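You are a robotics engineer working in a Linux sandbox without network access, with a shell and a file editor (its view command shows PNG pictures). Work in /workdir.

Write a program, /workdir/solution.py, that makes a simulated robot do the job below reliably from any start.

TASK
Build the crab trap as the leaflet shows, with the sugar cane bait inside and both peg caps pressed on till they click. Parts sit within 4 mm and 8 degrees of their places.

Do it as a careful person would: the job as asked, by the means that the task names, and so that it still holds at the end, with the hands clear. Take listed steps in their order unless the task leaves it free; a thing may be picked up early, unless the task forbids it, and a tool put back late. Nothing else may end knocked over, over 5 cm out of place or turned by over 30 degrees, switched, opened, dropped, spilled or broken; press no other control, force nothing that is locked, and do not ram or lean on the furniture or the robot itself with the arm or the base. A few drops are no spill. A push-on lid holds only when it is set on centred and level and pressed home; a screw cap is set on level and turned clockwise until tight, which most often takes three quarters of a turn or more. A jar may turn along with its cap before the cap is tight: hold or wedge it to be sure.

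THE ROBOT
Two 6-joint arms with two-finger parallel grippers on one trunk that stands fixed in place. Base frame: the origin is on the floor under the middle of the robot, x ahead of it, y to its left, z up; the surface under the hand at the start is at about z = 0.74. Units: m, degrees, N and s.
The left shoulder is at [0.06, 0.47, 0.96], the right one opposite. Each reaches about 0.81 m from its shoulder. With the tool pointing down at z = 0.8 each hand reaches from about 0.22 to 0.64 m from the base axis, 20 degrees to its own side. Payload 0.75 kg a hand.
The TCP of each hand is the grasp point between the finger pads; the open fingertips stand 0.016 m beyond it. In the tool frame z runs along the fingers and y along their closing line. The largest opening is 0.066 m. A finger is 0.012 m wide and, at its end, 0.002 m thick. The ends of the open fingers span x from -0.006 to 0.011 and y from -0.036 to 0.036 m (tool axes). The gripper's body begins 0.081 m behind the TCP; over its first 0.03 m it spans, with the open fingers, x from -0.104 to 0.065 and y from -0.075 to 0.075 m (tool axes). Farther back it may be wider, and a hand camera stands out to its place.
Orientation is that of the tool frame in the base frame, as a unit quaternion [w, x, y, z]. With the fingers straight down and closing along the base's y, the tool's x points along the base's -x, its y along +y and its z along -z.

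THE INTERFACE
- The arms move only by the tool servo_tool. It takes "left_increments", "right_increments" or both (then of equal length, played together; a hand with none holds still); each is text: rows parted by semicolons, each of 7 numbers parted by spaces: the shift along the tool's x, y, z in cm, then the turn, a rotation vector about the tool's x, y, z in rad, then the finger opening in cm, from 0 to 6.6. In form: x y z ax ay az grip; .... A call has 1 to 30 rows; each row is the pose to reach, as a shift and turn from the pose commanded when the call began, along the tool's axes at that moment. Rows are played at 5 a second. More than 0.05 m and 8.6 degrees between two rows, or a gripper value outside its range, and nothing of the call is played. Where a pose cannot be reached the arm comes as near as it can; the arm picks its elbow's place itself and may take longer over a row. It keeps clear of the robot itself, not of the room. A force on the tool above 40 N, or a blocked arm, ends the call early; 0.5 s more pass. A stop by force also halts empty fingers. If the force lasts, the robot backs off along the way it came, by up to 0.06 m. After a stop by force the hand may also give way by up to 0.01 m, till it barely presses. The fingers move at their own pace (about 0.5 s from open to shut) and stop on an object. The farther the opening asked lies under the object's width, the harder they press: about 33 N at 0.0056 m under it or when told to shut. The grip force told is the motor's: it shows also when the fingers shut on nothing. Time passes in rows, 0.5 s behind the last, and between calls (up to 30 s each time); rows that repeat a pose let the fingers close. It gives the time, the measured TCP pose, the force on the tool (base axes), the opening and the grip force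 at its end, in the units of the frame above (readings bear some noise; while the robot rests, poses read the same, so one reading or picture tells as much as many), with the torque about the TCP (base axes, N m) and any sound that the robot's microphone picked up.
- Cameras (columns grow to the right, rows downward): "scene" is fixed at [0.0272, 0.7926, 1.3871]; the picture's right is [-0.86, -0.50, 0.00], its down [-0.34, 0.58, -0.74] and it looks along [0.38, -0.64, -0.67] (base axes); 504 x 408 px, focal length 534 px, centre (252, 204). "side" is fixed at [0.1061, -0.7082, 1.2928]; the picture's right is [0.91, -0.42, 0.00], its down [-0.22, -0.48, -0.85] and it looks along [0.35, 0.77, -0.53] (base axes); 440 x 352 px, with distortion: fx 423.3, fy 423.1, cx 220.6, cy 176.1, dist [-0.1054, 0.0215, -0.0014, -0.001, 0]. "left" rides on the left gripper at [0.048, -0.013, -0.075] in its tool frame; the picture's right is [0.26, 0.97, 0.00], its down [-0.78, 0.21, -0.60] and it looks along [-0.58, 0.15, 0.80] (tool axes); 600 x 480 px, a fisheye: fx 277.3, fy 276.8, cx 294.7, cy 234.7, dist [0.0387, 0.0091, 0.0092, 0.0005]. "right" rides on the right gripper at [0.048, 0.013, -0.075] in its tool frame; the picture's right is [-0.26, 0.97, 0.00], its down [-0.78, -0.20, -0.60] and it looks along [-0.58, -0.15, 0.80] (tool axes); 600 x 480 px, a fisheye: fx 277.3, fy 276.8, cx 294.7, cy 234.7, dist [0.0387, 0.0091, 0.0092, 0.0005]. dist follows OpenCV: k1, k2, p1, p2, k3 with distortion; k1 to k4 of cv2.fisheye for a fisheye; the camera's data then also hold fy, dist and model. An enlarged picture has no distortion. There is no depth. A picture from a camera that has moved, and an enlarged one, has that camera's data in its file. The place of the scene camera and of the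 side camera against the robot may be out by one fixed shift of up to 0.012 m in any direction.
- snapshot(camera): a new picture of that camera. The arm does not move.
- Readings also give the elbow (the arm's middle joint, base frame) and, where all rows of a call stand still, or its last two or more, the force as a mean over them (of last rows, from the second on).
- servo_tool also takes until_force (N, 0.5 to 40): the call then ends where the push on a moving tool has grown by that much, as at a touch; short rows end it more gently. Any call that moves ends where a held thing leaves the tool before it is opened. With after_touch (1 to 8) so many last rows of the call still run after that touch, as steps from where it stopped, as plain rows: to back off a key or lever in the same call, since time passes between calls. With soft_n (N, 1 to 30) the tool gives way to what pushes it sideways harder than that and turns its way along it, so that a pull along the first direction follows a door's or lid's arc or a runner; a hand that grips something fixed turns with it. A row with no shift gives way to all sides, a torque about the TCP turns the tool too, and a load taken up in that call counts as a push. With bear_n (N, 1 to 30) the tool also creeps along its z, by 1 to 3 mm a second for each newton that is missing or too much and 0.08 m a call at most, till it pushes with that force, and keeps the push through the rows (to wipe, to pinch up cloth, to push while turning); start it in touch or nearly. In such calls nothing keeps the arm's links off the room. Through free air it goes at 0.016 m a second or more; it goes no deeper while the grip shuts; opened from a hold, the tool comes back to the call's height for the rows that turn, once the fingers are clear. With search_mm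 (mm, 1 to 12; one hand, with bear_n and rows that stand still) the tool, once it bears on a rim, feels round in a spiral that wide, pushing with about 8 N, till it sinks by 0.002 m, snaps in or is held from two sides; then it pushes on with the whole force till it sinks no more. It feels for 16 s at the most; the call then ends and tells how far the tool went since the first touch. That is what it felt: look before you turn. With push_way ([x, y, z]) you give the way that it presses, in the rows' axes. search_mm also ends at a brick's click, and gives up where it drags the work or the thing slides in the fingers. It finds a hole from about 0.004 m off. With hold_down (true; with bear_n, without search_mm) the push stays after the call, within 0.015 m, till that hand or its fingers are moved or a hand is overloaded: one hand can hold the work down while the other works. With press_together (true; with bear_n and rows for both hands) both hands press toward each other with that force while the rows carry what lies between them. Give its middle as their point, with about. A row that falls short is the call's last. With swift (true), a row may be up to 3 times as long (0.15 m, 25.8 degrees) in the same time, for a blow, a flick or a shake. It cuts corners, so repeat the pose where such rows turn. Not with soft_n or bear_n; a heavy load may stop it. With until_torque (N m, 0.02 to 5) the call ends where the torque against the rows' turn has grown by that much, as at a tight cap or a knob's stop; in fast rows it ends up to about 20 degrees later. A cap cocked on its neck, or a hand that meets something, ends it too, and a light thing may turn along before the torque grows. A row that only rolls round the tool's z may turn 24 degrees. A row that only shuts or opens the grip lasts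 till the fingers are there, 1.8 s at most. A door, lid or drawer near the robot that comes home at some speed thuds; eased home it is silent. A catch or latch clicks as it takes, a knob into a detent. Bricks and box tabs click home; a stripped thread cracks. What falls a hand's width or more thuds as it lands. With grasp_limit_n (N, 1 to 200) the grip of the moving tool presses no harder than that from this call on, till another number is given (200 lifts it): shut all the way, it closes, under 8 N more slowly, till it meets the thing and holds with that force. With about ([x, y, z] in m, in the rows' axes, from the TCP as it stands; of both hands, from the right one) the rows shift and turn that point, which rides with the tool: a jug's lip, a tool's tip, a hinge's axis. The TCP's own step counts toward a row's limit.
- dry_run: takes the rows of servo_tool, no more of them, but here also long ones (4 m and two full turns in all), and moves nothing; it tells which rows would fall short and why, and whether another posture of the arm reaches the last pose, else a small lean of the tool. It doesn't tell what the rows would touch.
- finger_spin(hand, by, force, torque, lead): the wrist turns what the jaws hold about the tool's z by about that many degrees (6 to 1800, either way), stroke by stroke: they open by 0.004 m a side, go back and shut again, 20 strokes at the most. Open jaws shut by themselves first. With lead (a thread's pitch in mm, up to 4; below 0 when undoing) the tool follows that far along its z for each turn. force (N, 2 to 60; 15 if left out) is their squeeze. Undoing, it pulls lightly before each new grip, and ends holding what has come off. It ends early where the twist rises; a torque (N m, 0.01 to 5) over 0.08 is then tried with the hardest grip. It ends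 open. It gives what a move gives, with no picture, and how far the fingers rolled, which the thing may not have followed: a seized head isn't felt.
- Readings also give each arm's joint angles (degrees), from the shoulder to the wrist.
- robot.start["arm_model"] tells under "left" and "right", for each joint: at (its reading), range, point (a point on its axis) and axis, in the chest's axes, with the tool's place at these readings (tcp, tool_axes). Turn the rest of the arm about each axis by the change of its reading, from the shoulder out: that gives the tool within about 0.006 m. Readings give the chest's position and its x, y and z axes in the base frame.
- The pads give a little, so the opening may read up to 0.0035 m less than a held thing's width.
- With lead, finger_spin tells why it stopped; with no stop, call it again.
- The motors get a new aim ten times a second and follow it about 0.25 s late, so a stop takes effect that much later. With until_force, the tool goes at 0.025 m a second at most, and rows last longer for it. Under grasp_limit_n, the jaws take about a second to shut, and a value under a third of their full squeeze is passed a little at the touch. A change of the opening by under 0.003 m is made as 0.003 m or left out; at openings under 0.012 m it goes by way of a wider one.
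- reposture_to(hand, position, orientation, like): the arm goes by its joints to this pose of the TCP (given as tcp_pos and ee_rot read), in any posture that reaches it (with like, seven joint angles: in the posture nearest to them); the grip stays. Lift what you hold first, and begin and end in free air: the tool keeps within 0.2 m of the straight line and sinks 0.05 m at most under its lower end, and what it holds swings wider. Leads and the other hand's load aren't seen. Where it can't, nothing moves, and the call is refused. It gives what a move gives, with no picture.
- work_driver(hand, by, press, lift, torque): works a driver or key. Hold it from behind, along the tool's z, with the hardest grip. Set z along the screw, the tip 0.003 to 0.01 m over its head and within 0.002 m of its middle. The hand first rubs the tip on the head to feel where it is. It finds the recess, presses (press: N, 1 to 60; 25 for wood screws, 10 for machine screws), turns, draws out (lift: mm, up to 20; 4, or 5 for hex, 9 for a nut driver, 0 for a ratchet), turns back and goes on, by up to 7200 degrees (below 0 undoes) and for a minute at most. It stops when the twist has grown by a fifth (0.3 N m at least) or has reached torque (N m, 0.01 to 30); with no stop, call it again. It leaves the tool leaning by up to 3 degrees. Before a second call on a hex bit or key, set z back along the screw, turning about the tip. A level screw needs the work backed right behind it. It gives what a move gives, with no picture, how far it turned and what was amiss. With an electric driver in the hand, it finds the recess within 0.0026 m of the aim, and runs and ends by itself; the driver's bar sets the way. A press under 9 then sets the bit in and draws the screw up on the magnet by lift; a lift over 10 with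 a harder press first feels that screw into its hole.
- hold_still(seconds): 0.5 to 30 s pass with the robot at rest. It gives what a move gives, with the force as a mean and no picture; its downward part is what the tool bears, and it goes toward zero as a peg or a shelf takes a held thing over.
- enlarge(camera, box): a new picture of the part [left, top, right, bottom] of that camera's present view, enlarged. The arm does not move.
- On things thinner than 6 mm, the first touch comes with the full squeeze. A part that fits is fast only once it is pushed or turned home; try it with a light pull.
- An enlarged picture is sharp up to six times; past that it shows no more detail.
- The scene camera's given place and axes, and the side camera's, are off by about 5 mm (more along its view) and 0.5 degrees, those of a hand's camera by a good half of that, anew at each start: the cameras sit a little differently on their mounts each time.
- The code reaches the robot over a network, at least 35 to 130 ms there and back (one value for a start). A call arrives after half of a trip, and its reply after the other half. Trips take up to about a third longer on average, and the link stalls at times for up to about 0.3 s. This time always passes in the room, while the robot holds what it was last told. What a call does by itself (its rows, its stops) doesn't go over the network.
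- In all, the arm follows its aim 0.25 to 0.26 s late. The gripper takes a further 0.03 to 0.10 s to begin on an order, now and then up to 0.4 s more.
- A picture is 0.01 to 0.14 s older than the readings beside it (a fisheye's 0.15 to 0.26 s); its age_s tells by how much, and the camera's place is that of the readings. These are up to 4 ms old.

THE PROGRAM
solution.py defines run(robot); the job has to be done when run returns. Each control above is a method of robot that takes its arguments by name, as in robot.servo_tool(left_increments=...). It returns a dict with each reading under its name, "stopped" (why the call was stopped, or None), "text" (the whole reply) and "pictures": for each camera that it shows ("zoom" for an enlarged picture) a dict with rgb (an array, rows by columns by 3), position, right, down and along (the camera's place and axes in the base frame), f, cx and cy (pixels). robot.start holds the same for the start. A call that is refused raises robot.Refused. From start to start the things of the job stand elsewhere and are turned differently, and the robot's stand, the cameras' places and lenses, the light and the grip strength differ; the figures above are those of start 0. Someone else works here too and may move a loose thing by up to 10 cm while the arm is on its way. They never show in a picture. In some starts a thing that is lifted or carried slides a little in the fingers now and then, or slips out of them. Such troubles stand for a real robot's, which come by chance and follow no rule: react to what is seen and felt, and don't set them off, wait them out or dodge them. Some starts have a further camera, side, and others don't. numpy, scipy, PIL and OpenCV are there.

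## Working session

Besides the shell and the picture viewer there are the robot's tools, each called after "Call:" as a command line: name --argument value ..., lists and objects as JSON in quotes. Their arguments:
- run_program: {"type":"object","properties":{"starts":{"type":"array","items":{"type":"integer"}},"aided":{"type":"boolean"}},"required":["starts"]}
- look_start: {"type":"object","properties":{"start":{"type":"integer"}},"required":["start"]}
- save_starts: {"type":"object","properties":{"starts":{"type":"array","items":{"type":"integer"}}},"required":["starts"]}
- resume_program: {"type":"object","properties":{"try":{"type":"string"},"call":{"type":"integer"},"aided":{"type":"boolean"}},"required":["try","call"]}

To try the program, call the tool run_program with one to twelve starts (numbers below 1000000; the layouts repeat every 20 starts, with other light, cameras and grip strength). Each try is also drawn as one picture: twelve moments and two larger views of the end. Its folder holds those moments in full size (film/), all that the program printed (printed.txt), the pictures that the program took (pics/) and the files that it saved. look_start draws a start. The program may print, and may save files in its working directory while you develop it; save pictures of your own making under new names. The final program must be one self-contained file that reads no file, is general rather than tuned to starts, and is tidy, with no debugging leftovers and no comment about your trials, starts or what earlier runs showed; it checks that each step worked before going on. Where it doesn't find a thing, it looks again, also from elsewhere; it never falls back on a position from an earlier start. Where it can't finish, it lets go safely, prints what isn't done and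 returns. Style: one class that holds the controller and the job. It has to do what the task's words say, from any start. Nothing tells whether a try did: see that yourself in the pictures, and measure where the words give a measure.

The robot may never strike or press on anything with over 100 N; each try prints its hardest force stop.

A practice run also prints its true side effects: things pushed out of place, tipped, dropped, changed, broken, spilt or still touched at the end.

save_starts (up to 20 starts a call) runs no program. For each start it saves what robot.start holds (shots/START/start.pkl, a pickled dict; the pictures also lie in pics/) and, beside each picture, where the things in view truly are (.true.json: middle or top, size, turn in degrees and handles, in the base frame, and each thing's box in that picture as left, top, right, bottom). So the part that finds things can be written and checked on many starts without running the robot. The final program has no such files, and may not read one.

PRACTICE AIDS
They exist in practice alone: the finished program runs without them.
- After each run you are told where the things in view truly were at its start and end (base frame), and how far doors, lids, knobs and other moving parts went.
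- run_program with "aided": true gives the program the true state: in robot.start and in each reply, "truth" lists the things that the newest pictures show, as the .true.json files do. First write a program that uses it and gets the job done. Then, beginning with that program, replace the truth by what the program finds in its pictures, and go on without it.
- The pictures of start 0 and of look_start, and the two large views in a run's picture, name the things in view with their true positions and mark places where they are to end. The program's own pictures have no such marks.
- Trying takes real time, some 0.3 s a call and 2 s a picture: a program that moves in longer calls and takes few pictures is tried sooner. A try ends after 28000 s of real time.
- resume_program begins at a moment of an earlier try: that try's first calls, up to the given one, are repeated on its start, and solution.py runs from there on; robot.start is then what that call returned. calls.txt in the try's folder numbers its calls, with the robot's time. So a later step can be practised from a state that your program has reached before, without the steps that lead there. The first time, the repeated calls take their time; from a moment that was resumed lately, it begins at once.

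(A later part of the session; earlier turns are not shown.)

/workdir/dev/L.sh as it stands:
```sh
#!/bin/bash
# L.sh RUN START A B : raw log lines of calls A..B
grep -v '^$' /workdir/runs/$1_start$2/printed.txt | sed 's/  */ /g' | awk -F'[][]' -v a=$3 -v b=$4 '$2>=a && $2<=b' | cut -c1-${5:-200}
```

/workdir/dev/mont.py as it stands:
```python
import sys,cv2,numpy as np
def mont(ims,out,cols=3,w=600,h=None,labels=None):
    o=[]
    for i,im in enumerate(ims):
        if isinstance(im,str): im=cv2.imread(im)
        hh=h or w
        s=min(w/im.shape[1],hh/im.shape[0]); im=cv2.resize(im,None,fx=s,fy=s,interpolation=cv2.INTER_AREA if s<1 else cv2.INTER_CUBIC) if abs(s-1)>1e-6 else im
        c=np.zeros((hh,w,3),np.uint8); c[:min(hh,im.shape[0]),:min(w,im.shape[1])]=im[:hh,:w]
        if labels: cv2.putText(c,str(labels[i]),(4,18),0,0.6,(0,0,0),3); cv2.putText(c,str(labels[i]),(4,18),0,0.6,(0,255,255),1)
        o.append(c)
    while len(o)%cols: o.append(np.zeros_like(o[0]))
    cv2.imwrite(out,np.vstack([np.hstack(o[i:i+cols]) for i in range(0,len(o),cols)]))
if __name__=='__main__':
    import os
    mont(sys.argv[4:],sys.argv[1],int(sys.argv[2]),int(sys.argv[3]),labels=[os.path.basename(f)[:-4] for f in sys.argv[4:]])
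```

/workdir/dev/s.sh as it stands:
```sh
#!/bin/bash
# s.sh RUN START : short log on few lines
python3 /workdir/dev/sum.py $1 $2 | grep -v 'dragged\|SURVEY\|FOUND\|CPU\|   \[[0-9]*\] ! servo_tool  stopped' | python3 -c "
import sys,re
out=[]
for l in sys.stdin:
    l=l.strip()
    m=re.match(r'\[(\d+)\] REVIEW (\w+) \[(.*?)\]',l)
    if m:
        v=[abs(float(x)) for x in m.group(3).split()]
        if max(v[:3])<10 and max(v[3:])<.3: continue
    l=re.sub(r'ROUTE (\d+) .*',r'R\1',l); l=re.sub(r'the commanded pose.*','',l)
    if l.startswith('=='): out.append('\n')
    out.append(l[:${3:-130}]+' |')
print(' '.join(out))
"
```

Call:
run_program --starts '[113,108,120,121,124,125,126,127,129,132,134,135]' --aided true

```text
start 113: the program ran to its end; ended at 307 s after 126 calls; force stops 0; side effects: none; picture: runs/032_start113/film.png
truly, at the start (base frame, m): trap frame middle [0.382, 0.04, 0.806], turned 58.0 degrees; sugar cane bait middle [0.214, 0.408, 0.76], turned 57.0 degrees; side board middle [0.338, -0.235, 0.785], turned -90.0 degrees; side board middle [0.4, -0.235, 0.785], turned -90.0 degrees; wire grille middle [0.462, -0.177, 0.785], turned 0.0 degrees; trap roof middle [0.44, 0.323, 0.753], turned -90.0 degrees; drop door middle [0.462, -0.293, 0.818], turned 0.0 degrees; lever rest middle [0.207, 0.24, 0.771], turned 146.0 degrees; trap lever middle [0.336, 0.319, 0.764], turned -90.0 degrees; trigger stick middle [0.28, 0.277, 0.807], turned -90.0 degrees; peg cap middle [0.229, 0.126, 0.75], turned 161.0 degrees; peg cap middle [0.225, 0.172, 0.75], turned 98.0 degrees; crab trap leaflet middle [0.619, 0.257, 0.873], turned -90.0 degrees; hummingbird feeder leaflet middle [0.621, -0.167, 0.873], turned 90.0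 degrees
truly, at the end (base frame, m): trap frame middle [0.382, 0.04, 0.806], turned 58.0 degrees; sugar cane bait middle [0.214, 0.408, 0.76], turned 57.0 degrees; side board middle [0.338, -0.235, 0.785], turned -90.0 degrees; side board middle [0.4, -0.235, 0.785], turned -90.0 degrees; wire grille middle [0.462, -0.177, 0.785], turned 0.0 degrees; trap roof middle [0.44, 0.323, 0.753], turned -90.0 degrees; drop door middle [0.462, -0.293, 0.818], turned 0.0 degrees; lever rest middle [0.207, 0.24, 0.771], turned 146.0 degrees; trap lever middle [0.336, 0.319, 0.764], turned -90.0 degrees; trigger stick middle [0.28, 0.277, 0.807], turned -90.0 degrees; peg cap middle [0.229, 0.126, 0.75], turned 161.0 degrees; peg cap middle [0.225, 0.172, 0.75], turned 98.0 degrees; brass thumb nut middle [0.297, 0.55, 0.757], turned -90.0 degrees; mainsail middle [0.516, -0.627, 0.851], turned 90.0 degrees; brass thumb nut middle [0.35, 0.55, 0.757], turned -90.0 degrees; brass thumb nut middle [0.403, 0.55, 0.757], turned -90.0 degrees

start 108: the program ran to its end; ended at 936 s after 655 calls; force stops 0; side effects: none; picture: runs/032_start108/film.png
truly, at the start (base frame, m): trap frame middle [0.51, 0.146, 0.806], turned -84.0 degrees; sugar cane bait middle [0.377, 0.147, 0.76], turned -23.0 degrees; side board middle [0.438, -0.135, 0.785], turned -90.0 degrees; side board middle [0.5, -0.135, 0.785], turned -90.0 degrees; wire grille middle [0.562, -0.077, 0.785], turned 0.0 degrees; trap roof middle [0.54, 0.423, 0.753], turned -90.0 degrees; drop door middle [0.562, -0.193, 0.818], turned 0.0 degrees; lever rest middle [0.317, 0.285, 0.771], turned -149.0 degrees; trap lever middle [0.436, 0.419, 0.764], turned -90.0 degrees; trigger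 stick middle [0.38, 0.377, 0.807], turned -90.0 degrees; peg cap middle [0.328, 0.392, 0.75], turned -52.0 degrees; peg cap middle [0.434, 0.56, 0.75], turned 8.0 degrees; crab trap leaflet middle [0.719, 0.357, 0.873], turned -90.0 degrees; hummingbird feeder leaflet middle [0.721, -0.067, 0.873], turned 90.0 degrees
truly, at the end (base frame, m): trap frame middle [0.393, 0.115, 0.806], turned -37.0 degrees; sugar cane bait middle [0.343, 0.152, 0.776], turned -12.0 degrees; side board middle [0.365, 0.077, 0.793], turned -37.0 degrees; side board middle [0.421, 0.153, 0.793], turned 143.0 degrees; wire grille middle [0.303, 0.182, 0.793], turned -37.0 degrees; trap roof middle [0.383, 0.123, 0.844], turned -37.0 degrees; drop door middle [0.484, 0.048, 0.826], turned -37.0 degrees; lever rest middle [0.393, 0.115, 0.868], turned 143.0 degrees; trap lever middle [0.418, 0.095, 0.888], turned -37.0 degrees; trigger stick middle [0.346, 0.151, 0.855], turned -134.0 degrees; peg cap middle [0.276, 0.145, 0.851], turned -18.0 degrees; peg cap middle [0.332, 0.22, 0.851], turned -32.0 degrees; brass thumb nut middle [0.397, 0.65, 0.757], turned -90.0 degrees; mainsail middle [0.616, -0.527, 0.851], turned 90.0 degrees; brass thumb nut middle [0.45, 0.65, 0.757], turned -90.0 degrees; brass thumb nut middle [0.503, 0.65, 0.757], turned -90.0 degrees

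start 120: the program ran to its end; ended at 699 s after 502 calls; force stops 0; side effects: none; picture: runs/032_start120/film.png
truly, at the start (base frame, m): trap frame middle [0.402, -0.008, 0.806], turned 19.0 degrees; sugar cane bait middle [0.347, 0.141, 0.76], turned -105.0 degrees; side board middle [0.388, -0.235, 0.785], turned -90.0 degrees; side board middle [0.45, -0.235, 0.785], turned -90.0 degrees; wire grille middle [0.512, -0.177, 0.785], turned 0.0 degrees; trap roof middle [0.49, 0.323, 0.753], turned -90.0 degrees; drop door middle [0.512, -0.293, 0.818], turned 0.0 degrees; lever rest middle [0.258, 0.49, 0.771], turned 63.0 degrees; trap lever middle [0.386, 0.319, 0.764], turned -90.0 degrees; trigger stick middle [0.33, 0.277, 0.807], turned -90.0 degrees; peg cap middle [0.489, 0.124, 0.75], turned 21.0 degrees; peg cap middle [0.307, 0.467, 0.75], turned -88.0 degrees; crab trap leaflet middle [0.669, 0.257, 0.873], turned -90.0 degrees
truly, at the end (base frame, m): trap frame middle [0.361, -0.016, 0.806], turned 1.0 degrees; sugar cane bait middle [0.299, -0.016, 0.776], turned -68.0 degrees; side board middle [0.362, -0.063, 0.793], turned -179.0 degrees; side board middle [0.361, 0.031, 0.793], turned 1.0 degrees; wire grille middle [0.249, -0.017, 0.793], turned 1.0 degrees; trap roof middle [0.348, -0.016, 0.844], turned 1.0 degrees; drop door middle [0.474, -0.015, 0.826], turned 1.0 degrees; lever rest middle [0.361, -0.016, 0.868], turned 1.0 degrees; trap lever middle [0.393, -0.015, 0.888], turned 1.0 degrees; trigger stick middle [0.299, -0.016, 0.855], turned -79.0 degrees; peg cap middle [0.249, 0.029, 0.851], turned -7.0 degrees; peg cap middle [0.25, -0.065, 0.851], turned -143.0 degrees; brass thumb nut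 middle [0.347, 0.55, 0.757], turned -90.0 degrees; brass thumb nut middle [0.4, 0.55, 0.757], turned -90.0 degrees; mainsail middle [0.566, -0.627, 0.851], turned 90.0 degrees; brass thumb nut middle [0.453, 0.55, 0.757], turned -90.0 degrees

start 121: the program ran to its end; ended at 766 s after 546 calls; force stops 0; side effects: none; picture: runs/032_start121/film.png
truly, at the start (base frame, m): trap frame middle [0.362, 0.044, 0.806], turned 122.0 degrees; sugar cane bait middle [0.284, 0.323, 0.752], turned 96.0 degrees; side board middle [0.388, -0.235, 0.785], turned -90.0 degrees; side board middle [0.45, -0.235, 0.785], turned -90.0 degrees; wire grille middle [0.512, -0.177, 0.785], turned 0.0 degrees; trap roof middle [0.49, 0.323, 0.753], turned -90.0 degrees; drop door middle [0.512, -0.293, 0.818], turned 0.0 degrees; lever rest middle [0.353, 0.368, 0.779], turned -178.0 degrees; trap lever middle [0.393, 0.318, 0.764], turned -92.0 degrees; trigger stick middle [0.33, 0.277, 0.807], turned -90.0 degrees; peg cap middle [0.39, 0.483, 0.75], turned 46.0 degrees; peg cap middle [0.271, 0.211, 0.75], turned 172.0 degrees; hummingbird feeder leaflet middle [0.671, -0.167, 0.873], turned 90.0 degrees
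truly, at the end (base frame, m): trap frame middle [0.295, -0.063, 0.806], turned -93.0 degrees; sugar cane bait middle [0.298, 0.0, 0.776], turned -3.0 degrees; side board middle [0.248, -0.06, 0.793], turned -93.0 degrees; side board middle [0.342, -0.064, 0.793], turned 88.0 degrees; wire grille middle [0.3, 0.049, 0.793], turned 87.0 degrees; trap roof middle [0.296, -0.048, 0.844], turned -93.0 degrees; drop door middle [0.29, -0.174, 0.826], turned -93.0 degrees; lever rest middle [0.295, -0.062, 0.868], turned 87.0 degrees; trap lever middle [0.293, -0.093, 0.888], turned -93.0 degrees; trigger stick middle [0.297, 0.0, 0.856], turned 173.0 degrees; peg cap middle [0.253, 0.052, 0.851], turned 50.0 degrees; peg cap middle [0.347, 0.047, 0.851], turned -160.0 degrees; brass thumb nut middle [0.347, 0.55, 0.757], turned -90.0 degrees; brass thumb nut middle [0.4, 0.55, 0.757], turned -90.0 degrees; mainsail middle [0.566, -0.627, 0.851], turned 90.0 degrees; brass thumb nut middle [0.453, 0.55, 0.757], turned -90.0 degrees

start 124: the program ran to its end; ended at 688 s after 506 calls; force stops 0; side effects: none; picture: runs/032_start124/film.png
truly, at the start (base frame, m): trap frame middle [0.432, 0.103, 0.806], turned -83.0 degrees; sugar cane bait middle [0.318, 0.135, 0.76], turned 58.0 degrees; side board middle [0.338, -0.185, 0.785], turned -90.0 degrees; side board middle [0.4, -0.185, 0.785], turned -90.0 degrees; wire grille middle [0.462, -0.127, 0.785], turned 0.0 degrees; trap roof middle [0.44, 0.373, 0.753], turned -90.0 degrees; drop door middle [0.462, -0.243, 0.818], turned 0.0 degrees; lever rest middle [0.211, 0.404, 0.771], turned -47.0 degrees; trap lever middle [0.336, 0.369, 0.764], turned -90.0 degrees; trigger stick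 middle [0.28, 0.327, 0.807], turned -90.0 degrees; peg cap middle [0.243, 0.282, 0.75], turned 7.0 degrees; peg cap middle [0.228, 0.188, 0.75], turned 57.0 degrees; hummingbird feeder leaflet middle [0.621, -0.117, 0.873], turned 90.0 degrees; crab trap leaflet middle [0.619, 0.307, 0.873], turned -90.0 degrees
truly, at the end (base frame, m): trap frame middle [0.323, 0.022, 0.806], turned 6.0 degrees; sugar cane bait middle [0.261, 0.016, 0.776], turned 169.0 degrees; side board middle [0.328, -0.024, 0.793], turned -174.0 degrees; side board middle [0.319, 0.069, 0.793], turned 6.0 degrees; wire grille middle [0.212, 0.011, 0.793], turned 6.0 degrees; trap roof middle [0.31, 0.022, 0.844], turned 6.0 degrees; drop door middle [0.435, 0.034, 0.826], turned 6.0 degrees; lever rest middle [0.324, 0.023, 0.868], turned 6.0 degrees; trap lever middle [0.354, 0.025, 0.888], turned 6.0 degrees; trigger stick middle [0.264, 0.016, 0.856], turned -8.0 degrees; peg cap middle [0.207, 0.058, 0.851], turned 164.0 degrees; peg cap middle [0.216, -0.036, 0.851], turned 113.0 degrees; mainsail middle [0.516, -0.577, 0.851], turned 90.0 degrees; brass thumb nut middle [0.297, 0.6, 0.757], turned -90.0 degrees; brass thumb nut middle [0.35, 0.6, 0.757], turned -90.0 degrees; brass thumb nut middle [0.403, 0.6, 0.757], turned -90.0 degrees

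start 125: the program ran to its end; ended at 664 s after 503 calls; force stops 0; side effects: none; picture: runs/032_start125/film.png
truly, at the start (base frame, m): trap frame middle [0.411, -0.012, 0.806], turned -28.0 degrees; sugar cane bait middle [0.26, 0.289, 0.76], turned -106.0 degrees; side board middle [0.388, -0.285, 0.785], turned -90.0 degrees; side board middle [0.45, -0.285, 0.785], turned -90.0 degrees; wire grille middle [0.512, -0.227, 0.785], turned 0.0 degrees; trap roof middle [0.49, 0.273, 0.753], turned -90.0 degrees; drop door middle [0.512, -0.343, 0.818], turned 0.0 degrees; lever rest middle [0.254, 0.379, 0.771], turned 10.0 degrees; trap lever middle [0.386, 0.269, 0.764], turned -90.0 degrees; trigger stick middle [0.33, 0.227, 0.807], turned -90.0 degrees; peg cap middle [0.319, 0.436, 0.75], turned 27.0 degrees; peg cap middle [0.512, 0.126, 0.75], turned 89.0 degrees; hummingbird feeder leaflet middle [0.671, -0.217, 0.873], turned 90.0 degrees
truly, at the end (base frame, m): trap frame middle [0.338, -0.02, 0.806], turned -57.0 degrees; sugar cane bait middle [0.304, 0.032, 0.776], turned -156.0 degrees; side board middle [0.299, -0.045, 0.793], turned -57.0 degrees; side board middle [0.377, 0.006, 0.793], turned 123.0 degrees; wire grille middle [0.277, 0.074, 0.793], turned 123.0 degrees; trap roof middle [0.33, -0.009, 0.844], turned -57.0 degrees; drop door middle [0.4, -0.113, 0.826], turned -57.0 degrees; lever rest middle [0.337, -0.02, 0.868], turned -57.0 degrees; trap lever middle [0.355, -0.046, 0.888], turned -57.0 degrees; trigger stick middle [0.305, 0.032, 0.855], turned -142.0 degrees; peg cap middle [0.237, 0.048, 0.851], turned -93.0 degrees; peg cap middle [0.316, 0.1, 0.851], turned 75.0 degrees; brass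 thumb nut middle [0.347, 0.5, 0.757], turned -90.0 degrees; brass thumb nut middle [0.4, 0.5, 0.757], turned -90.0 degrees; cover batten middle [0.422, 0.572, 0.763], turned 0.0 degrees; brass thumb nut middle [0.453, 0.5, 0.757], turned -90.0 degrees

start 126: the program ran to its end; ended at 1147 s after 902 calls; force stops 0; side effects: none; picture: runs/032_start126/film.png
truly, at the start (base frame, m): trap frame middle [0.509, 0.132, 0.806], turned -95.0 degrees; sugar cane bait middle [0.358, 0.235, 0.76], turned -106.0 degrees; side board middle [0.438, -0.135, 0.785], turned -90.0 degrees; side board middle [0.5, -0.135, 0.785], turned -90.0 degrees; wire grille middle [0.562, -0.077, 0.785], turned 0.0 degrees; trap roof middle [0.532, 0.492, 0.753], turned 96.0 degrees; drop door middle [0.562, -0.193, 0.818], turned 0.0 degrees; lever rest middle [0.327, 0.472, 0.771], turned -169.0 degrees; trap lever middle [0.436, 0.419, 0.764], turned -90.0 degrees; trigger stick middle [0.38, 0.377, 0.807], turned -90.0 degrees; peg cap middle [0.319, 0.284, 0.75], turned -57.0 degrees; peg cap middle [0.356, 0.582, 0.75], turned 40.0 degrees; crab trap leaflet middle [0.719, 0.357, 0.873], turned -90.0 degrees; hummingbird feeder leaflet middle [0.721, -0.067, 0.873], turned 90.0 degrees
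truly, at the end (base frame, m): trap frame middle [0.341, -0.127, 0.806], turned -87.0 degrees; sugar cane bait middle [0.338, -0.066, 0.776], turned -153.0 degrees; side board middle [0.294, -0.128, 0.793], turned -87.0 degrees; side board middle [0.388, -0.123, 0.793], turned 93.0 degrees; wire grille middle [0.336, -0.015, 0.793], turned 93.0 degrees; trap roof middle [0.34, -0.113, 0.844], turned -87.0 degrees; drop door middle [0.347, -0.239, 0.826], turned -87.0 degrees; lever rest middle [0.341, -0.126, 0.868], turned -88.0 degrees; trap lever middle [0.344, -0.158, 0.888], turned -87.0 degrees; trigger stick middle [0.337, -0.066, 0.855], turned -127.0 degrees; peg cap middle [0.383, -0.012, 0.851], turned -124.0 degrees; peg cap middle [0.289, -0.017, 0.851], turned -35.0 degrees; mainsail middle [0.617, -0.527, 0.851], turned 90.0 degrees; brass thumb nut middle [0.397, 0.65, 0.757], turned -90.0 degrees; brass thumb nut middle [0.45, 0.65, 0.757], turned -90.0 degrees; brass thumb nut middle [0.503, 0.65, 0.757], turned -90.0 degrees

start 127: the program ran to its end; ended at 708 s after 525 calls; force stops 0; side effects: none; picture: runs/032_start127/film.png
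truly, at the start (base frame, m): trap frame middle [0.423, -0.009, 0.806], turned -80.0 degrees; sugar cane bait middle [0.3, 0.006, 0.76], turned -57.0 degrees; side board middle [0.388, -0.285, 0.785], turned -90.0 degrees; side board middle [0.45, -0.285, 0.785], turned -90.0 degrees; wire grille middle [0.512, -0.227, 0.785], turned 0.0 degrees; trap roof middle [0.493, 0.315, 0.753], turned -91.0 degrees; drop door middle [0.512, -0.343, 0.818], turned 0.0 degrees; lever rest middle [0.271, 0.123, 0.771], turned -154.0 degrees; trap lever middle [0.386, 0.269, 0.764], turned -90.0 degrees; trigger stick middle [0.33, 0.227, 0.807], turned -90.0 degrees; peg cap middle [0.27, 0.229, 0.75], turned 74.0 degrees; peg cap middle [0.278, 0.271, 0.75], turned 163.0 degrees
truly, at the end (base frame, m): trap frame middle [0.325, -0.031, 0.806], turned -70.0 degrees; sugar cane bait middle [0.305, 0.027, 0.776], turned -49.0 degrees; side board middle [0.282, -0.047, 0.793], turned -70.0 degrees; side board middle [0.37, -0.015, 0.793], turned 110.0 degrees; wire grille middle [0.288, 0.075, 0.793], turned 110.0 degrees; trap roof middle [0.32, -0.018, 0.844], turned -70.0 degrees; drop door middle [0.364, -0.137, 0.826], turned -70.0 degrees; lever rest middle [0.325, -0.031, 0.868], turned 110.0 degrees; trap lever middle [0.336, -0.061, 0.888], turned -70.0 degrees; trigger stick middle [0.305, 0.026, 0.855], turned -148.0 degrees; peg cap middle [0.332, 0.09, 0.851], turned 147.0 degrees; peg cap middle [0.243, 0.058, 0.851], turned 86.0 degrees; brass thumb nut middle [0.347, 0.5, 0.757], turned -90.0 degrees; brass thumb nut middle [0.4, 0.5, 0.757], turned -90.0 degrees; cover batten middle [0.422, 0.572, 0.763], turned 0.0 degrees; brass thumb nut middle [0.453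, 0.5, 0.757], turned -90.0 degrees

start 129: the program ran to its end; ended at 731 s after 519 calls; force stops 0; side effects: none; picture: runs/032_start129/film.png
truly, at the start (base frame, m): trap frame middle [0.43, 0.098, 0.806], turned 177.0 degrees; sugar cane bait middle [0.27, 0.137, 0.76], turned -51.0 degrees; side board middle [0.388, -0.235, 0.785], turned -90.0 degrees; side board middle [0.45, -0.235, 0.785], turned -90.0 degrees; wire grille middle [0.512, -0.177, 0.785], turned 0.0 degrees; trap roof middle [0.49, 0.323, 0.753], turned -90.0 degrees; drop door middle [0.512, -0.293, 0.818], turned 0.0 degrees; lever rest middle [0.259, 0.257, 0.771], turned -80.0 degrees; trap lever middle [0.386, 0.319, 0.764], turned -90.0 degrees; trigger stick middle [0.33, 0.277, 0.807], turned -90.0 degrees; peg cap middle [0.273, 0.418, 0.75], turned 158.0 degrees; peg cap middle [0.266, -0.002, 0.75], turned -33.0 degrees; crab trap leaflet middle [0.669, 0.257, 0.873], turned -90.0 degrees
truly, at the end (base frame, m): trap frame middle [0.365, -0.012, 0.806], turned 179.0 degrees; sugar cane bait middle [0.426, -0.013, 0.776], turned 1.0 degrees; side board middle [0.363, -0.059, 0.793], turned 179.0 degrees; side board middle [0.366, 0.036, 0.793], turned -1.0 degrees; wire grille middle [0.477, -0.013, 0.793], turned 179.0 degrees; trap roof middle [0.378, -0.013, 0.844], turned 179.0 degrees; drop door middle [0.252, -0.01, 0.826], turned -1.0 degrees; lever rest middle [0.365, -0.012, 0.868], turned -1.0 degrees; trap lever middle [0.333, -0.011, 0.888], turned 179.0 degrees; trigger stick middle [0.426, -0.013, 0.856], turned -101.0 degrees; peg cap middle [0.477, 0.034, 0.851], turned 51.0 degrees; peg cap middle [0.476, -0.06, 0.851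], turned -68.0 degrees; brass thumb nut middle [0.347, 0.55, 0.757], turned -90.0 degrees; brass thumb nut middle [0.4, 0.55, 0.757], turned -90.0 degrees; mainsail middle [0.566, -0.627, 0.851], turned 90.0 degrees; brass thumb nut middle [0.453, 0.55, 0.757], turned -90.0 degrees

start 132: the program ran to its end; ended at 685 s after 496 calls; force stops 0; side effects: none; picture: runs/032_start132/film.png
truly, at the start (base frame, m): trap frame middle [0.334, 0.083, 0.806], turned 0.0 degrees; sugar cane bait middle [0.323, -0.034, 0.76], turned -26.0 degrees; side board middle [0.338, -0.235, 0.785], turned -90.0 degrees; side board middle [0.4, -0.235, 0.785], turned -90.0 degrees; wire grille middle [0.462, -0.177, 0.785], turned 0.0 degrees; trap roof middle [0.44, 0.323, 0.753], turned -90.0 degrees; drop door middle [0.462, -0.293, 0.818], turned 0.0 degrees; lever rest middle [0.313, 0.409, 0.779], turned 151.0 degrees; trap lever middle [0.312, 0.479, 0.746], turned -180.0 degrees; trigger stick middle [0.28, 0.277, 0.807], turned -90.0 degrees; peg cap middle [0.227, 0.183, 0.75], turned -165.0 degrees; peg cap middle [0.317, 0.319, 0.758], turned -124.0 degrees; hummingbird feeder leaflet middle [0.621, -0.167, 0.873], turned 90.0 degrees; crab trap leaflet middle [0.619, 0.257, 0.873], turned -90.0 degrees
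truly, at the end (base frame, m): trap frame middle [0.315, 0.024, 0.806], turned -11.0 degrees; sugar cane bait middle [0.255, 0.036, 0.776], turned 3.0 degrees; side board middle [0.305, -0.022, 0.793], turned -11.0 degrees; side board middle [0.324, 0.07, 0.793], turned -11.0 degrees; wire grille middle [0.206, 0.046, 0.793], turned -12.0 degrees; trap roof middle [0.302, 0.028, 0.844], turned -11.0 degrees; drop door middle [0.425, 0.002, 0.826], turned -11.0 degrees; lever rest middle [0.315, 0.024, 0.868], turned 169.0 degrees; trap lever middle [0.346, 0.017, 0.888], turned -12.0 degrees; trigger stick middle [0.256, 0.036, 0.856], turned -98.0 degrees; peg cap middle [0.196, 0.0, 0.851], turned -16.0 degrees; peg cap middle [0.214, 0.092, 0.851], turned 161.0 degrees; brass thumb nut middle [0.297, 0.55, 0.757], turned -90.0 degrees; brass thumb nut middle [0.35, 0.55, 0.757], turned -90.0 degrees; mainsail middle [0.516, -0.627, 0.851], turned 90.0 degrees; brass thumb nut middle [0.403, 0.55, 0.757], turned -90.0 degrees

start 134: the program ran to its end; ended at 727 s after 528 calls; force stops 0; side effects: none; picture: runs/032_start134/film.png
truly, at the start (base frame, m): trap frame middle [0.437, -0.006, 0.806], turned -89.0 degrees; sugar cane bait middle [0.319, 0.101, 0.76], turned 95.0 degrees; side board middle [0.388, -0.285, 0.785], turned -90.0 degrees; side board middle [0.45, -0.285, 0.785], turned -90.0 degrees; wire grille middle [0.512, -0.227, 0.785], turned 0.0 degrees; trap roof middle [0.49, 0.313, 0.753], turned -88.0 degrees; drop door middle [0.512, -0.343, 0.818], turned 0.0 degrees; lever rest middle [0.262, 0.128, 0.771], turned -24.0 degrees; trap lever middle [0.386, 0.269, 0.764], turned -90.0 degrees; trigger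 stick middle [0.33, 0.227, 0.807], turned -90.0 degrees; peg cap middle [0.313, 0.424, 0.75], turned 100.0 degrees; peg cap middle [0.334, -0.087, 0.75], turned 178.0 degrees; hummingbird feeder leaflet middle [0.671, -0.217, 0.873], turned 90.0 degrees
truly, at the end (base frame, m): trap frame middle [0.36, -0.003, 0.806], turned -55.0 degrees; sugar cane bait middle [0.324, 0.047, 0.776], turned 49.0 degrees; side board middle [0.322, -0.031, 0.793], turned -55.0 degrees; side board middle [0.398, 0.024, 0.793], turned 125.0 degrees; wire grille middle [0.295, 0.089, 0.793], turned 125.0 degrees; trap roof middle [0.351, 0.008, 0.844], turned -55.0 degrees; drop door middle [0.425, -0.095, 0.826], turned -55.0 degrees; lever rest middle [0.359, -0.003, 0.868], turned -55.0 degrees; trap lever middle [0.377, -0.027, 0.888], turned -55.0 degrees; trigger stick middle [0.322, 0.049, 0.856], turned -60.0 degrees; peg cap middle [0.334, 0.116, 0.851], turned 43.0 degrees; peg cap middle [0.257, 0.062, 0.851], turned 148.0 degrees; brass thumb nut middle [0.347, 0.5, 0.757], turned -90.0 degrees; brass thumb nut middle [0.4, 0.5, 0.757], turned -90.0 degrees; cover batten middle [0.422, 0.572, 0.763], turned 0.0 degrees; brass thumb nut middle [0.453, 0.5, 0.757], turned -90.0 degrees

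start 135: the program ran to its end; ended at 888 s after 596 calls; force stops 0; side effects: none; picture: runs/032_start135/film.png
truly, at the start (base frame, m): trap frame middle [0.511, 0.091, 0.806], turned 163.0 degrees; sugar cane bait middle [0.521, 0.246, 0.76], turned 48.0 degrees; side board middle [0.488, -0.135, 0.785], turned -90.0 degrees; side board middle [0.55, -0.135, 0.785], turned -90.0 degrees; wire grille middle [0.612, -0.077, 0.785], turned 0.0 degrees; trap roof middle [0.587, 0.409, 0.753], turned -89.0 degrees; drop door middle [0.612, -0.193, 0.818], turned 0.0 degrees; lever rest middle [0.38, 0.543, 0.771], turned -70.0 degrees; trap lever middle [0.486, 0.419, 0.764], turned -90.0 degrees; trigger stick middle [0.43, 0.377, 0.807], turned -90.0 degrees; peg cap middle [0.625, 0.555, 0.75], turned 21.0 degrees; peg cap middle [0.377, 0.49, 0.75], turned -29.0 degrees; name board middle [0.635, -0.735, 0.764], turned 90.0 degrees; mainsail middle [0.666, -0.527, 0.851], turned 90.0 degrees
truly, at the end (base frame, m): trap frame middle [0.399, -0.083, 0.806], turned -89.0 degrees; sugar cane bait middle [0.398, -0.021, 0.776], turned 124.0 degrees; side board middle [0.352, -0.084, 0.793], turned -88.0 degrees; side board middle [0.446, -0.082, 0.793], turned -88.0 degrees; wire grille middle [0.397, 0.029, 0.793], turned -89.0 degrees; trap roof middle [0.398, -0.069, 0.844], turned -89.0 degrees; drop door middle [0.401, -0.195, 0.826], turned -88.0 degrees; lever rest middle [0.399, -0.082, 0.868], turned -88.0 degrees; trap lever middle [0.4, -0.112, 0.888], turned -89.0 degrees; trigger stick middle [0.397, -0.019, 0.856], turned 173.0 degrees; peg cap middle [0.349, 0.027, 0.851], turned -34.0 degrees; peg cap middle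 [0.443, 0.03, 0.851], turned -113.0 degrees; brass thumb nut middle [0.447, 0.65, 0.757], turned -90.0 degrees; mainsail middle [0.666, -0.527, 0.851], turned 90.0 degrees; brass thumb nut middle [0.5, 0.65, 0.757], turned -90.0 degrees
```

```bash
cd /workdir; for s in 113 108 120 121 124 125 126 127 129 132 134 135; do bash dev/s.sh 032 $s 110 | sed 's/{[^}]*}//g'; done; python3 dev/errs.py 032; grep -h 'SURVEY' runs/032_start113/printed.txt | cut -c1-110 | uniq -f1
```

```text
 == 032_start113 | Stopped, because not found: tray, frame, roof, rack, board, board, door, grille, lever, stick, rest, bait, cap |

 == 032_start108 | 25 bait l1 took [-1.2 -0.3 0.4 0.2 0 -5] r7 slid[1 0.3 -4.3] ok | [57] R20 | 87 board r1 r7 r7 ok | 135 board r7 r4 r7 ok | [189] R38 | [213] R23 | [224] R8 | 241 grille r8  took [1.2 4 -4.5 -0.6 0.4 -0.1] r7 r5 ok | 290 roof l2 | [293] REVIEW roof [-6.9 -64.2 0 0 0 0] 1.04 | [293] TROUBLE the roof stands otherwise than it seemed | 295 roof l2 r7 ok | 338 cap l4 r7 p6 snap p12 ok | [371] ASIDE cap left [544.3 540.3] 7.24 | [386] ASIDE cap left [544.2 530.2] 11.21 | 402 cap l3 r6 p6 snap p12 ok | [435] R13 | [451] R8 | [465] R3 | [476] R1 | 476 door r6 r6 ok | 515 rest l3 r6 ok | 551 lever l2 r7 r5 ok | 593 stick l2 r6 r7 | [643] CENTRE [2.6 0.1 0.9] | ok | [654] FINAL | The crab trap is built. |

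 == 032_start120 | 12 bait l1 r6 ok | [46] R5 | [60] R1 | 60 board r2 r6 r7 ok | 106 board r2 r5 r6 slid[0.9 0.5 3.3] ok | 155 grille r1  r6 r7 ok | 206 roof l2 | [214] TROUBLE the left arm was stopped: stopped in row 6 (left hand): the held thing left the tool;  | 219 roof l2 r5  ok | 252 cap l3 r7 snap p6 ok | 284 cap l3 r7 p6 snap p12 ok | 317 door r6 r4 slid[4.2 5 -0.3] ok | 357 rest l1 r9 ok | 392 lever l2 r6 r5 ok | 434 stick l3 r6 r5 | [490] CENTRE [-0.5 0.4 1.2] | ok | [501] FINAL | The crab trap is built. |

 == 032_start121 | [13] ASIDE bait left [276.4 529.9] 8.11 | [28] ASIDE bait left [277.4 -89.9] 11.54 | 45 bait r1 r7 ok | [78] R19 | 106 board r1 r6 r7 ok | 152 board r2 r6 r7 ok | 199 grille r2 r6 r7 ok | 253 roof l2 r5 ok | 285 cap l3 took [-1.2 0 -1.4 -0.1 -0.4 -10.2] r6 p6 snap p12 ok | 318 cap l3 r6 p6 snap p12 ok | 351 door r4 r7 ok | 388 rest l1 r6 ok | 425 lever l2 r9 r6 r3 slid[-0.2 -0.4 7.2] ok | 481 stick l3 r5 r7 ok | [545] FINAL | The crab trap is built. |

 == 032_start124 | 15 bait l1 took [-1.3 -0.2 -0.9 0 -0.1 6.7] r8 ok | [48] R14 | [72] R1 | 72 board r2 r5 r6 ok | 121 board r2 r5 r7 ok | 171 grille r1 r7 r12  ok | 226 roof l2 r6 ok | 265 cap l4 took [0.9 0.9 0.1 0 0.1 5.3] r7 p6 snap p12 ok | 297 cap l4  took [-0.6 -1.4 -0.5 0.2 -0.2 -6] r7 p6 snap p12 ok | 329 door r7 r7 ok | 367 rest l6 r6 ok | 409 lever l2 r8 r4 ok | 449 stick l2 r6 r7 ok | [505] FINAL | The crab trap is built. |

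 == 032_start125 | 12 bait l1 took [-1.8 -0.2 -0.4 -0.1 -0.1 -7.5] | [22] REVIEW frame [-46.4 40 0 0 0 0] 0.90 | r7 ok | [45] R6 | [61] R1 | 61 board r1 r7 r7 ok | 108 board r2 r4 r5 slid[-0.2 0 3.7] ok | 154 grille r1 r6 r6 ok | 205 roof l1 r6 ok | 244 cap l3 r7 p6 snap p12 ok | 281 cap l3 r7 p6 snap p12 ok | 314 door r4 r6 ok | 350 rest l1 | [353] REVIEW rest [0 0 0 0 0 3.1] 0.98 | r7 ok | 389 lever l1 r11 r4 ok | 435 stick l2 r8 r6 | [491] CENTRE [1.5 0.6 0.6] | ok | [502] FINAL | The crab trap is built. |

 == 032_start126 | 13 bait l1 | [22] REVIEW frame [17.2 47.2 0 0 0 0] 0.85 | r6 ok | [44] R16 | [47] REVIEW board [0 -68.4 0 0 0 0] 0.97 | 72 board r1 r7 r7 ok | [123] R19 | [148] TROUBLE the left arm does not reach there | 150 board r2  r7 r8 r16 r13 | [232] TROUBLE the board does not go home | r7 r6 ok | 275 grille r7 r6 r8 ok | 335 roof l3 r7 slid[3.1 5.3 -0.2] ok | 373 cap l3 took [-1 -0.2 0.1 -0.1 0.1 7.6] r7 p6 snap p12 ok | 406 cap l4 r6 p6 snap p12 ok | 441 door r4 r7 ok | 481 rest l5 r7 slid[-1.9 5.5 2.7] ok | 519 lever l6 r7 r2 ok | 564 stick l5 r6 r7 r18 r18 | [648] TROUBLE the stick does not go home | r7 r7 r18 r18 | [728] TROUBLE the stick does not go home | r6 r7 r18 r18 | [808] TROUBLE the stick does not go home | [809] TROUBLE the stick does not go home | r7 | 836 stick l5 r7 r7 | [890] CENTRE [-0.9 -3.3 0.2] | ok | [901] FINAL | The crab trap is built. |

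 == 032_start127 | 12 bait l1 r6 ok | [47] R8 | 65 board r1 r7 r7 ok | 113 board r2  r7 r7 ok | 165 grille r2  r8 r9 slid[1.3 4 0.2] ok | 220 roof l1 r5 r6 ok | 270 cap l3 | took [0.2 -1.8 -0.9 0.3 0.3 -5.9] r7 snap p6 ok | 301 cap l3  r6 p6 snap p12 ok | 335 door r4 r9 ok | [377] R3 | 389 rest l9 r7 ok | 427 lever l1 r5 r4 slid[0.5 0.2 -3.4] ok | 470 stick l2 r7 r6 ok | [524] FINAL | The crab trap is built. |

 == 032_start129 | 15 bait l2 | [19] REVIEW bait [2.7 59.7 0 0 0 0] 0.90 | [19] TROUBLE the bait stands otherwise than it seemed | 21 bait l1 r7 ok | [53] R10 | [53] ASIDE cap right [285.5 -161.8] 4.27 | 90 board r1 r7 r7 ok | 140 board r2 r7 r4 ok | 188 grille r3 r6 r5 ok | 235 roof l2 r5  ok | 266 cap r3 r5 snap p6 ok | 296 cap l4 took [-0.4 0.9 -1.2 1.2 -0.2 5] r7 snap p6 ok | 329 door r3 r7 ok | 366 rest l2 r9 ok | 411 lever l2 r7 r1 ok | 454 stick l5 took [-1.4 1.2 -0.3 3.5 0.1 6.8] r6 r6 | [507] CENTRE [1.4 0 0.7] | slid[-0.4 0.8 3.1] ok | [518] FINAL | The crab trap is built. |

 == 032_start132 | [7] REVIEW frame [0 0 0 0 0 -3.1] 0.97 | 13 bait l1 r7 ok | [44] R8 | 62 board r2 r5 r6 ok | 108 board r2 r5 r7 ok | [159] R3 | [171] R1 | 171 grille r2 r7 r7 ok | 223 roof l2 r6 ok | 254 cap l4 r7 p6 snap p12 ok | 287 cap l5 r7 p6 snap p12 ok | 321 door r5  r5 ok | 358 rest l1 r6 ok | 389 lever l3 r7 r4 ok | 435 stick l3 r7 r6 | [484] CENTRE [2.4 -0.5 1] | ok | [495] FINAL | The crab trap is built. |

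 == 032_start134 | 12 bait l1 took [0.8 0.2 0.3 -0.1 0 3.7] r7 ok | [45] R8 | [45] ASIDE cap right [270.9 -162.6] 3.90 | [79] R1 | 79 board r1 r7 r7 ok | 128 board r3 r8 r4 r7 ok | 199 grille r2 r7 r6 ok | 254 roof l1 r6 ok | 288 cap l3 r8 p6 p12 snap p18 ok | 325 cap r3 r4 p6 p12 snap p18 ok | 355 door r4 r7 ok | 392 rest l2 r7 ok | 425 lever l1 r7 r5 ok | 465 stick l2 r6 r5 | [516] CENTRE [1.1 0.6 1.6] | ok err [-2.4 -0.1 1.1] | [527] FINAL | The crab trap is built. |

 == 032_start135 | [7] REVIEW frame [-0.4 0.4 0 0 0 3.1] 0.92 | 15 bait l3 took [0.1 0.6 0.3 -3 0.2 -5.2] r6 ok | [47] R18 | 76 board r1 r7 r7 ok | 123 board r9  r5 r7 ok | [173] R8 | [191] R1 | 191 grille r18 r4 r5 slid[-6.1 11.2 0] ok | 236 roof l3 r4 ok | 270 cap l3 r7 snap p6 ok err [-1.4 -2.1 0.1] | 305 cap l4 r8 p6 snap p12 ok | 340 door r5 | [345] TROUBLE the door is not where it was | 349 door r6 | [353] TROUBLE the door is not where it was | 357 door r6 | [361] TROUBLE the door is not where it was | 365 door r6 | [369] TROUBLE the door is not where it was | 373 door r6 | [377] TROUBLE the door is not where it was | 381 door r5 | [385] TROUBLE the door is not where it was | 389 door r6 | [393] TROUBLE the door is not where it was | 397 door r5 r7 r7 ok | 450 rest l3 r6 ok | 485 lever l6 r6 ok | 526 stick l5 took [0.1 0.7 0.5 3.6 -0.1 6.8] r7 r7 | [584] CENTRE [-1.6 0.8 1.1] | ok [-0.5 0.1 1 0 -2.8 0.1] | [595] FINAL lever[-2.4 0.2 -0.3 0 -0.3 -0.2] stick[-0.3 -0.5 1.3 0.1 -2.9 0.1] | The crab trap is built. |
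032_start108 stick[2.8 0.5 0.5]/0
032_start120 
032_start121 stick[-1.  -1.3  1.5]/2
032_start124 stick[2.7 0.2 1.5]/1
032_start125 
032_start126 
032_start127 
032_start129 
032_start132 stick[1.8 0.5 1.5]/1
032_start134 stick[-2.4 -1.3  1.5]/1
032_start135 stick[-2.  -0.9  1.5]/3
bait 11 mean [0.2 0.1 0.5 0. ] sd [0.6 0.6 0.  0. ] max 1.3
board1 11 mean [-0.1  0.3  0.5  0. ] sd [0.7 0.5 0.  0. ] max 1.6
board0 11 mean [-0.1 -0.1  0.5  0. ] sd [0.9 0.3 0.  0. ] max 1.6
grille 11 mean [0.4 0.2 0.5 0. ] sd [0.4 0.8 0.  0. ] max 1.6
roof 11 mean [-0.2  0.1 -0.2  0. ] sd [0.6 0.8 0.  0. ] max 1.7
door 11 mean [0.  0.3 1.  0. ] sd [0.6 0.7 0.  0. ] max 1.8
rest 11 mean [-0.3 -0.1 -0.7  0. ] sd [0.6 0.4 0.  0. ] max 1.6
lever 11 mean [ 0.  -0.  -0.5  0. ] sd [1.  0.6 0.  0. ] max 2.2
stick 11 mean [ 0.5 -0.1  1.   1. ] sd [1.7 0.8 0.5 1.1] max 3.1
cap1 11 mean [0.5 0.1 0.2 0. ] sd [0.6 0.7 0.  0. ] max 1.8
cap0 11 mean [ 0.4 -0.2  0.2  0. ] sd [0.5 0.7 0.  0. ] max 1.3
[5] SURVEY missing ['tray', 'frame', 'roof', 'rack', 'board', 'board', 'door', 'grille', 'lever', 'stick', 're
[7] SURVEY missing ['bait', 'cap']
[13] SURVEY missing ['bait']
[67] SURVEY missing ['tray', 'frame', 'roof', 'rack', 'board', 'board', 'door', 'grille', 'lever', 'stick', 'r
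[102] SURVEY missing ['tray', 'frame', 'roof', 'rack', 'board', 'board', 'door', 'grille', 'lever', 'stick', '
```

```bash
cd /workdir && grep -v '^$' runs/032_start113/printed.txt | grep -o '^\[[0-9]*\]\|<bait[^>]*>\|bait [0-9]* [^ ]*\|<tray[^>]*>\|SURVEY missing.\{0,20\}' | tr '\n' ' ' | cut -c1-3500; echo; echo; bash dev/L.sh 032 135 340 356 250
```

```text
[5] [5] [5] SURVEY missing ['tray', 'frame', ' [7] [7] <tray 0.77/207> <bait 0.68/21 0.68/21> [7] SURVEY missing ['bait', 'cap'] [10] [10] [10] SURVEY missing ['bait', 'cap'] [13] [13] <bait 0.67/31L 0.63/25L> [13] SURVEY missing ['bait'] [15] [15] [15] <bait 0.54/27L> [15] SURVEY missing ['bait'] [17] [17] <bait 0.59/30L> [17] SURVEY missing ['bait'] [20] [20] [20] SURVEY missing ['bait'] [23] [23] <bait 0.65/22L 0.64/23L> [23] SURVEY missing ['bait'] [25] [25] [25] [25] SURVEY missing ['bait'] [28] [28] [28] SURVEY missing ['bait'] [30] [30] [30] SURVEY missing ['bait'] [33] [33] [33] SURVEY missing ['bait'] [35] [35] <bait 0.61/32L> [35] SURVEY missing ['bait'] [37] [37] [37] SURVEY missing ['bait'] [39] [39] <bait 0.58/27L> [39] SURVEY missing ['bait'] [42] [42] [42] SURVEY missing ['bait'] [45] [45] [45] [45] SURVEY missing ['bait'] [47] [47] [47] [47] <bait 0.63/30L> [47] SURVEY missing ['bait'] [50] [50] [50] SURVEY missing ['bait'] [53] [53] <bait 0.67/33L> [53] SURVEY missing ['bait'] [55] [55] <bait 0.52/26L> [55] SURVEY missing ['bait'] [58] [58] [58] SURVEY missing ['bait'] [60] [60] [60] SURVEY missing ['bait'] [63] [63] <bait 0.71/14L 0.57/16L> [63] SURVEY missing ['bait'] [65] [65] <bait 0.63/33L> [65] SURVEY missing ['bait'] [67] [67] [67] SURVEY missing ['tray', 'frame', ' [69] [69] [69] SURVEY missing ['tray', 'frame', ' [72] [72] [72] SURVEY missing ['tray', 'frame', ' [75] [75] [75] SURVEY missing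 ['tray', 'frame', ' [77] [77] [77] SURVEY missing ['tray', 'frame', ' [80] [80] [80] SURVEY missing ['tray', 'frame', ' [83] [83] [83] SURVEY missing ['tray', 'frame', ' [85] [85] [85] SURVEY missing ['tray', 'frame', ' [88] [88] [88] SURVEY missing ['tray', 'frame', ' [90] [90] [90] SURVEY missing ['tray', 'frame', ' [93] [93] [93] SURVEY missing ['tray', 'frame', ' [95] [95] [95] SURVEY missing ['tray', 'frame', ' [97] [97] [97] SURVEY missing ['tray', 'frame', ' [99] [99] [99] SURVEY missing ['tray', 'frame', ' [102] [102] [102] SURVEY missing ['tray', 'frame', ' [105] [105] [105] SURVEY missing ['tray', 'frame', ' [107] [107] [107] SURVEY missing ['tray', 'frame', ' [110] [110] [110] SURVEY missing ['tray', 'frame', ' [113] [113] [113] SURVEY missing ['tray', 'frame', ' [115] [115] [115] SURVEY missing ['tray', 'frame', ' [118] [118] [118] SURVEY missing ['tray', 'frame', ' [120] [120] [120] SURVEY missing ['tray', 'frame', ' [123] [123] [123] SURVEY missing ['tray', 'frame', ' [125] [125] [125] SURVEY missing ['tray', 'frame', ' 


[340] LOOK l trap 464 0.76/0.8/1 frame 112 0.71/0.8/2 
[340] PLACED cap True [-0.1 0.1 0 0 0 0] err [-1.7 -0.2 0.1] 505s
[340] WAY door right 5 grip [-2 -1 108] [-0.17 0.14 -0.98]
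[343] REVIEW door [6.1 0 -0.1 0 0 0] 0.81
[343] LOOK r trap 246 0.68/1.0/1 frame 98 0.67/1.0/2 door 112 0.50/0.8/1!! (w 112 0.50/1) <door 0.81/154 0.81/154> 
[345] LOOK r trap 95 0.74/1.0/2 frame 23 0.68/1.0/0 door 170 0.42/0.9/9!! (w 170 0.52/26) <door 0.72/171 0.72/171> 
[345] TROUBLE the door is not where it was
[349] LOOK r <door 0.93/112 0.93/112> 
[349] WAY door right 6 grip [-2 -1 108] [-0.17 0.14 -0.98]
[351] REVIEW door [5.7 0.2 0 0 0 0] 0.82
[351] LOOK r trap 236 0.69/0.9/1 frame 87 0.63/0.9/1 door 100 0.49/0.5/3!! (w 100 0.49/2) <door 0.82/143 0.82/143> 
[353] LOOK r trap 97 0.73/1.0/1 frame 22 0.68/1.0/1 door 176 0.43/1.0/12!! (w 173 0.48/28) <door 0.72/173 0.72/173> 
[353] TROUBLE the door is not where it was
```

```bash
cd /workdir && R=runs/032_start135; ls $R/look_03[45]*; python3 dev/mont.py /tmp/m.jpg 2 900 $(ls $R/look_03[45]* | sed -n '2,5p')
```

```text
runs/032_start135/look_0340.jpg
runs/032_start135/look_0343.jpg
runs/032_start135/look_0345.jpg
runs/032_start135/look_0349.jpg
runs/032_start135/look_0351.jpg
runs/032_start135/look_0353.jpg
runs/032_start135/look_0357.jpg
runs/032_start135/look_0359.jpg
```

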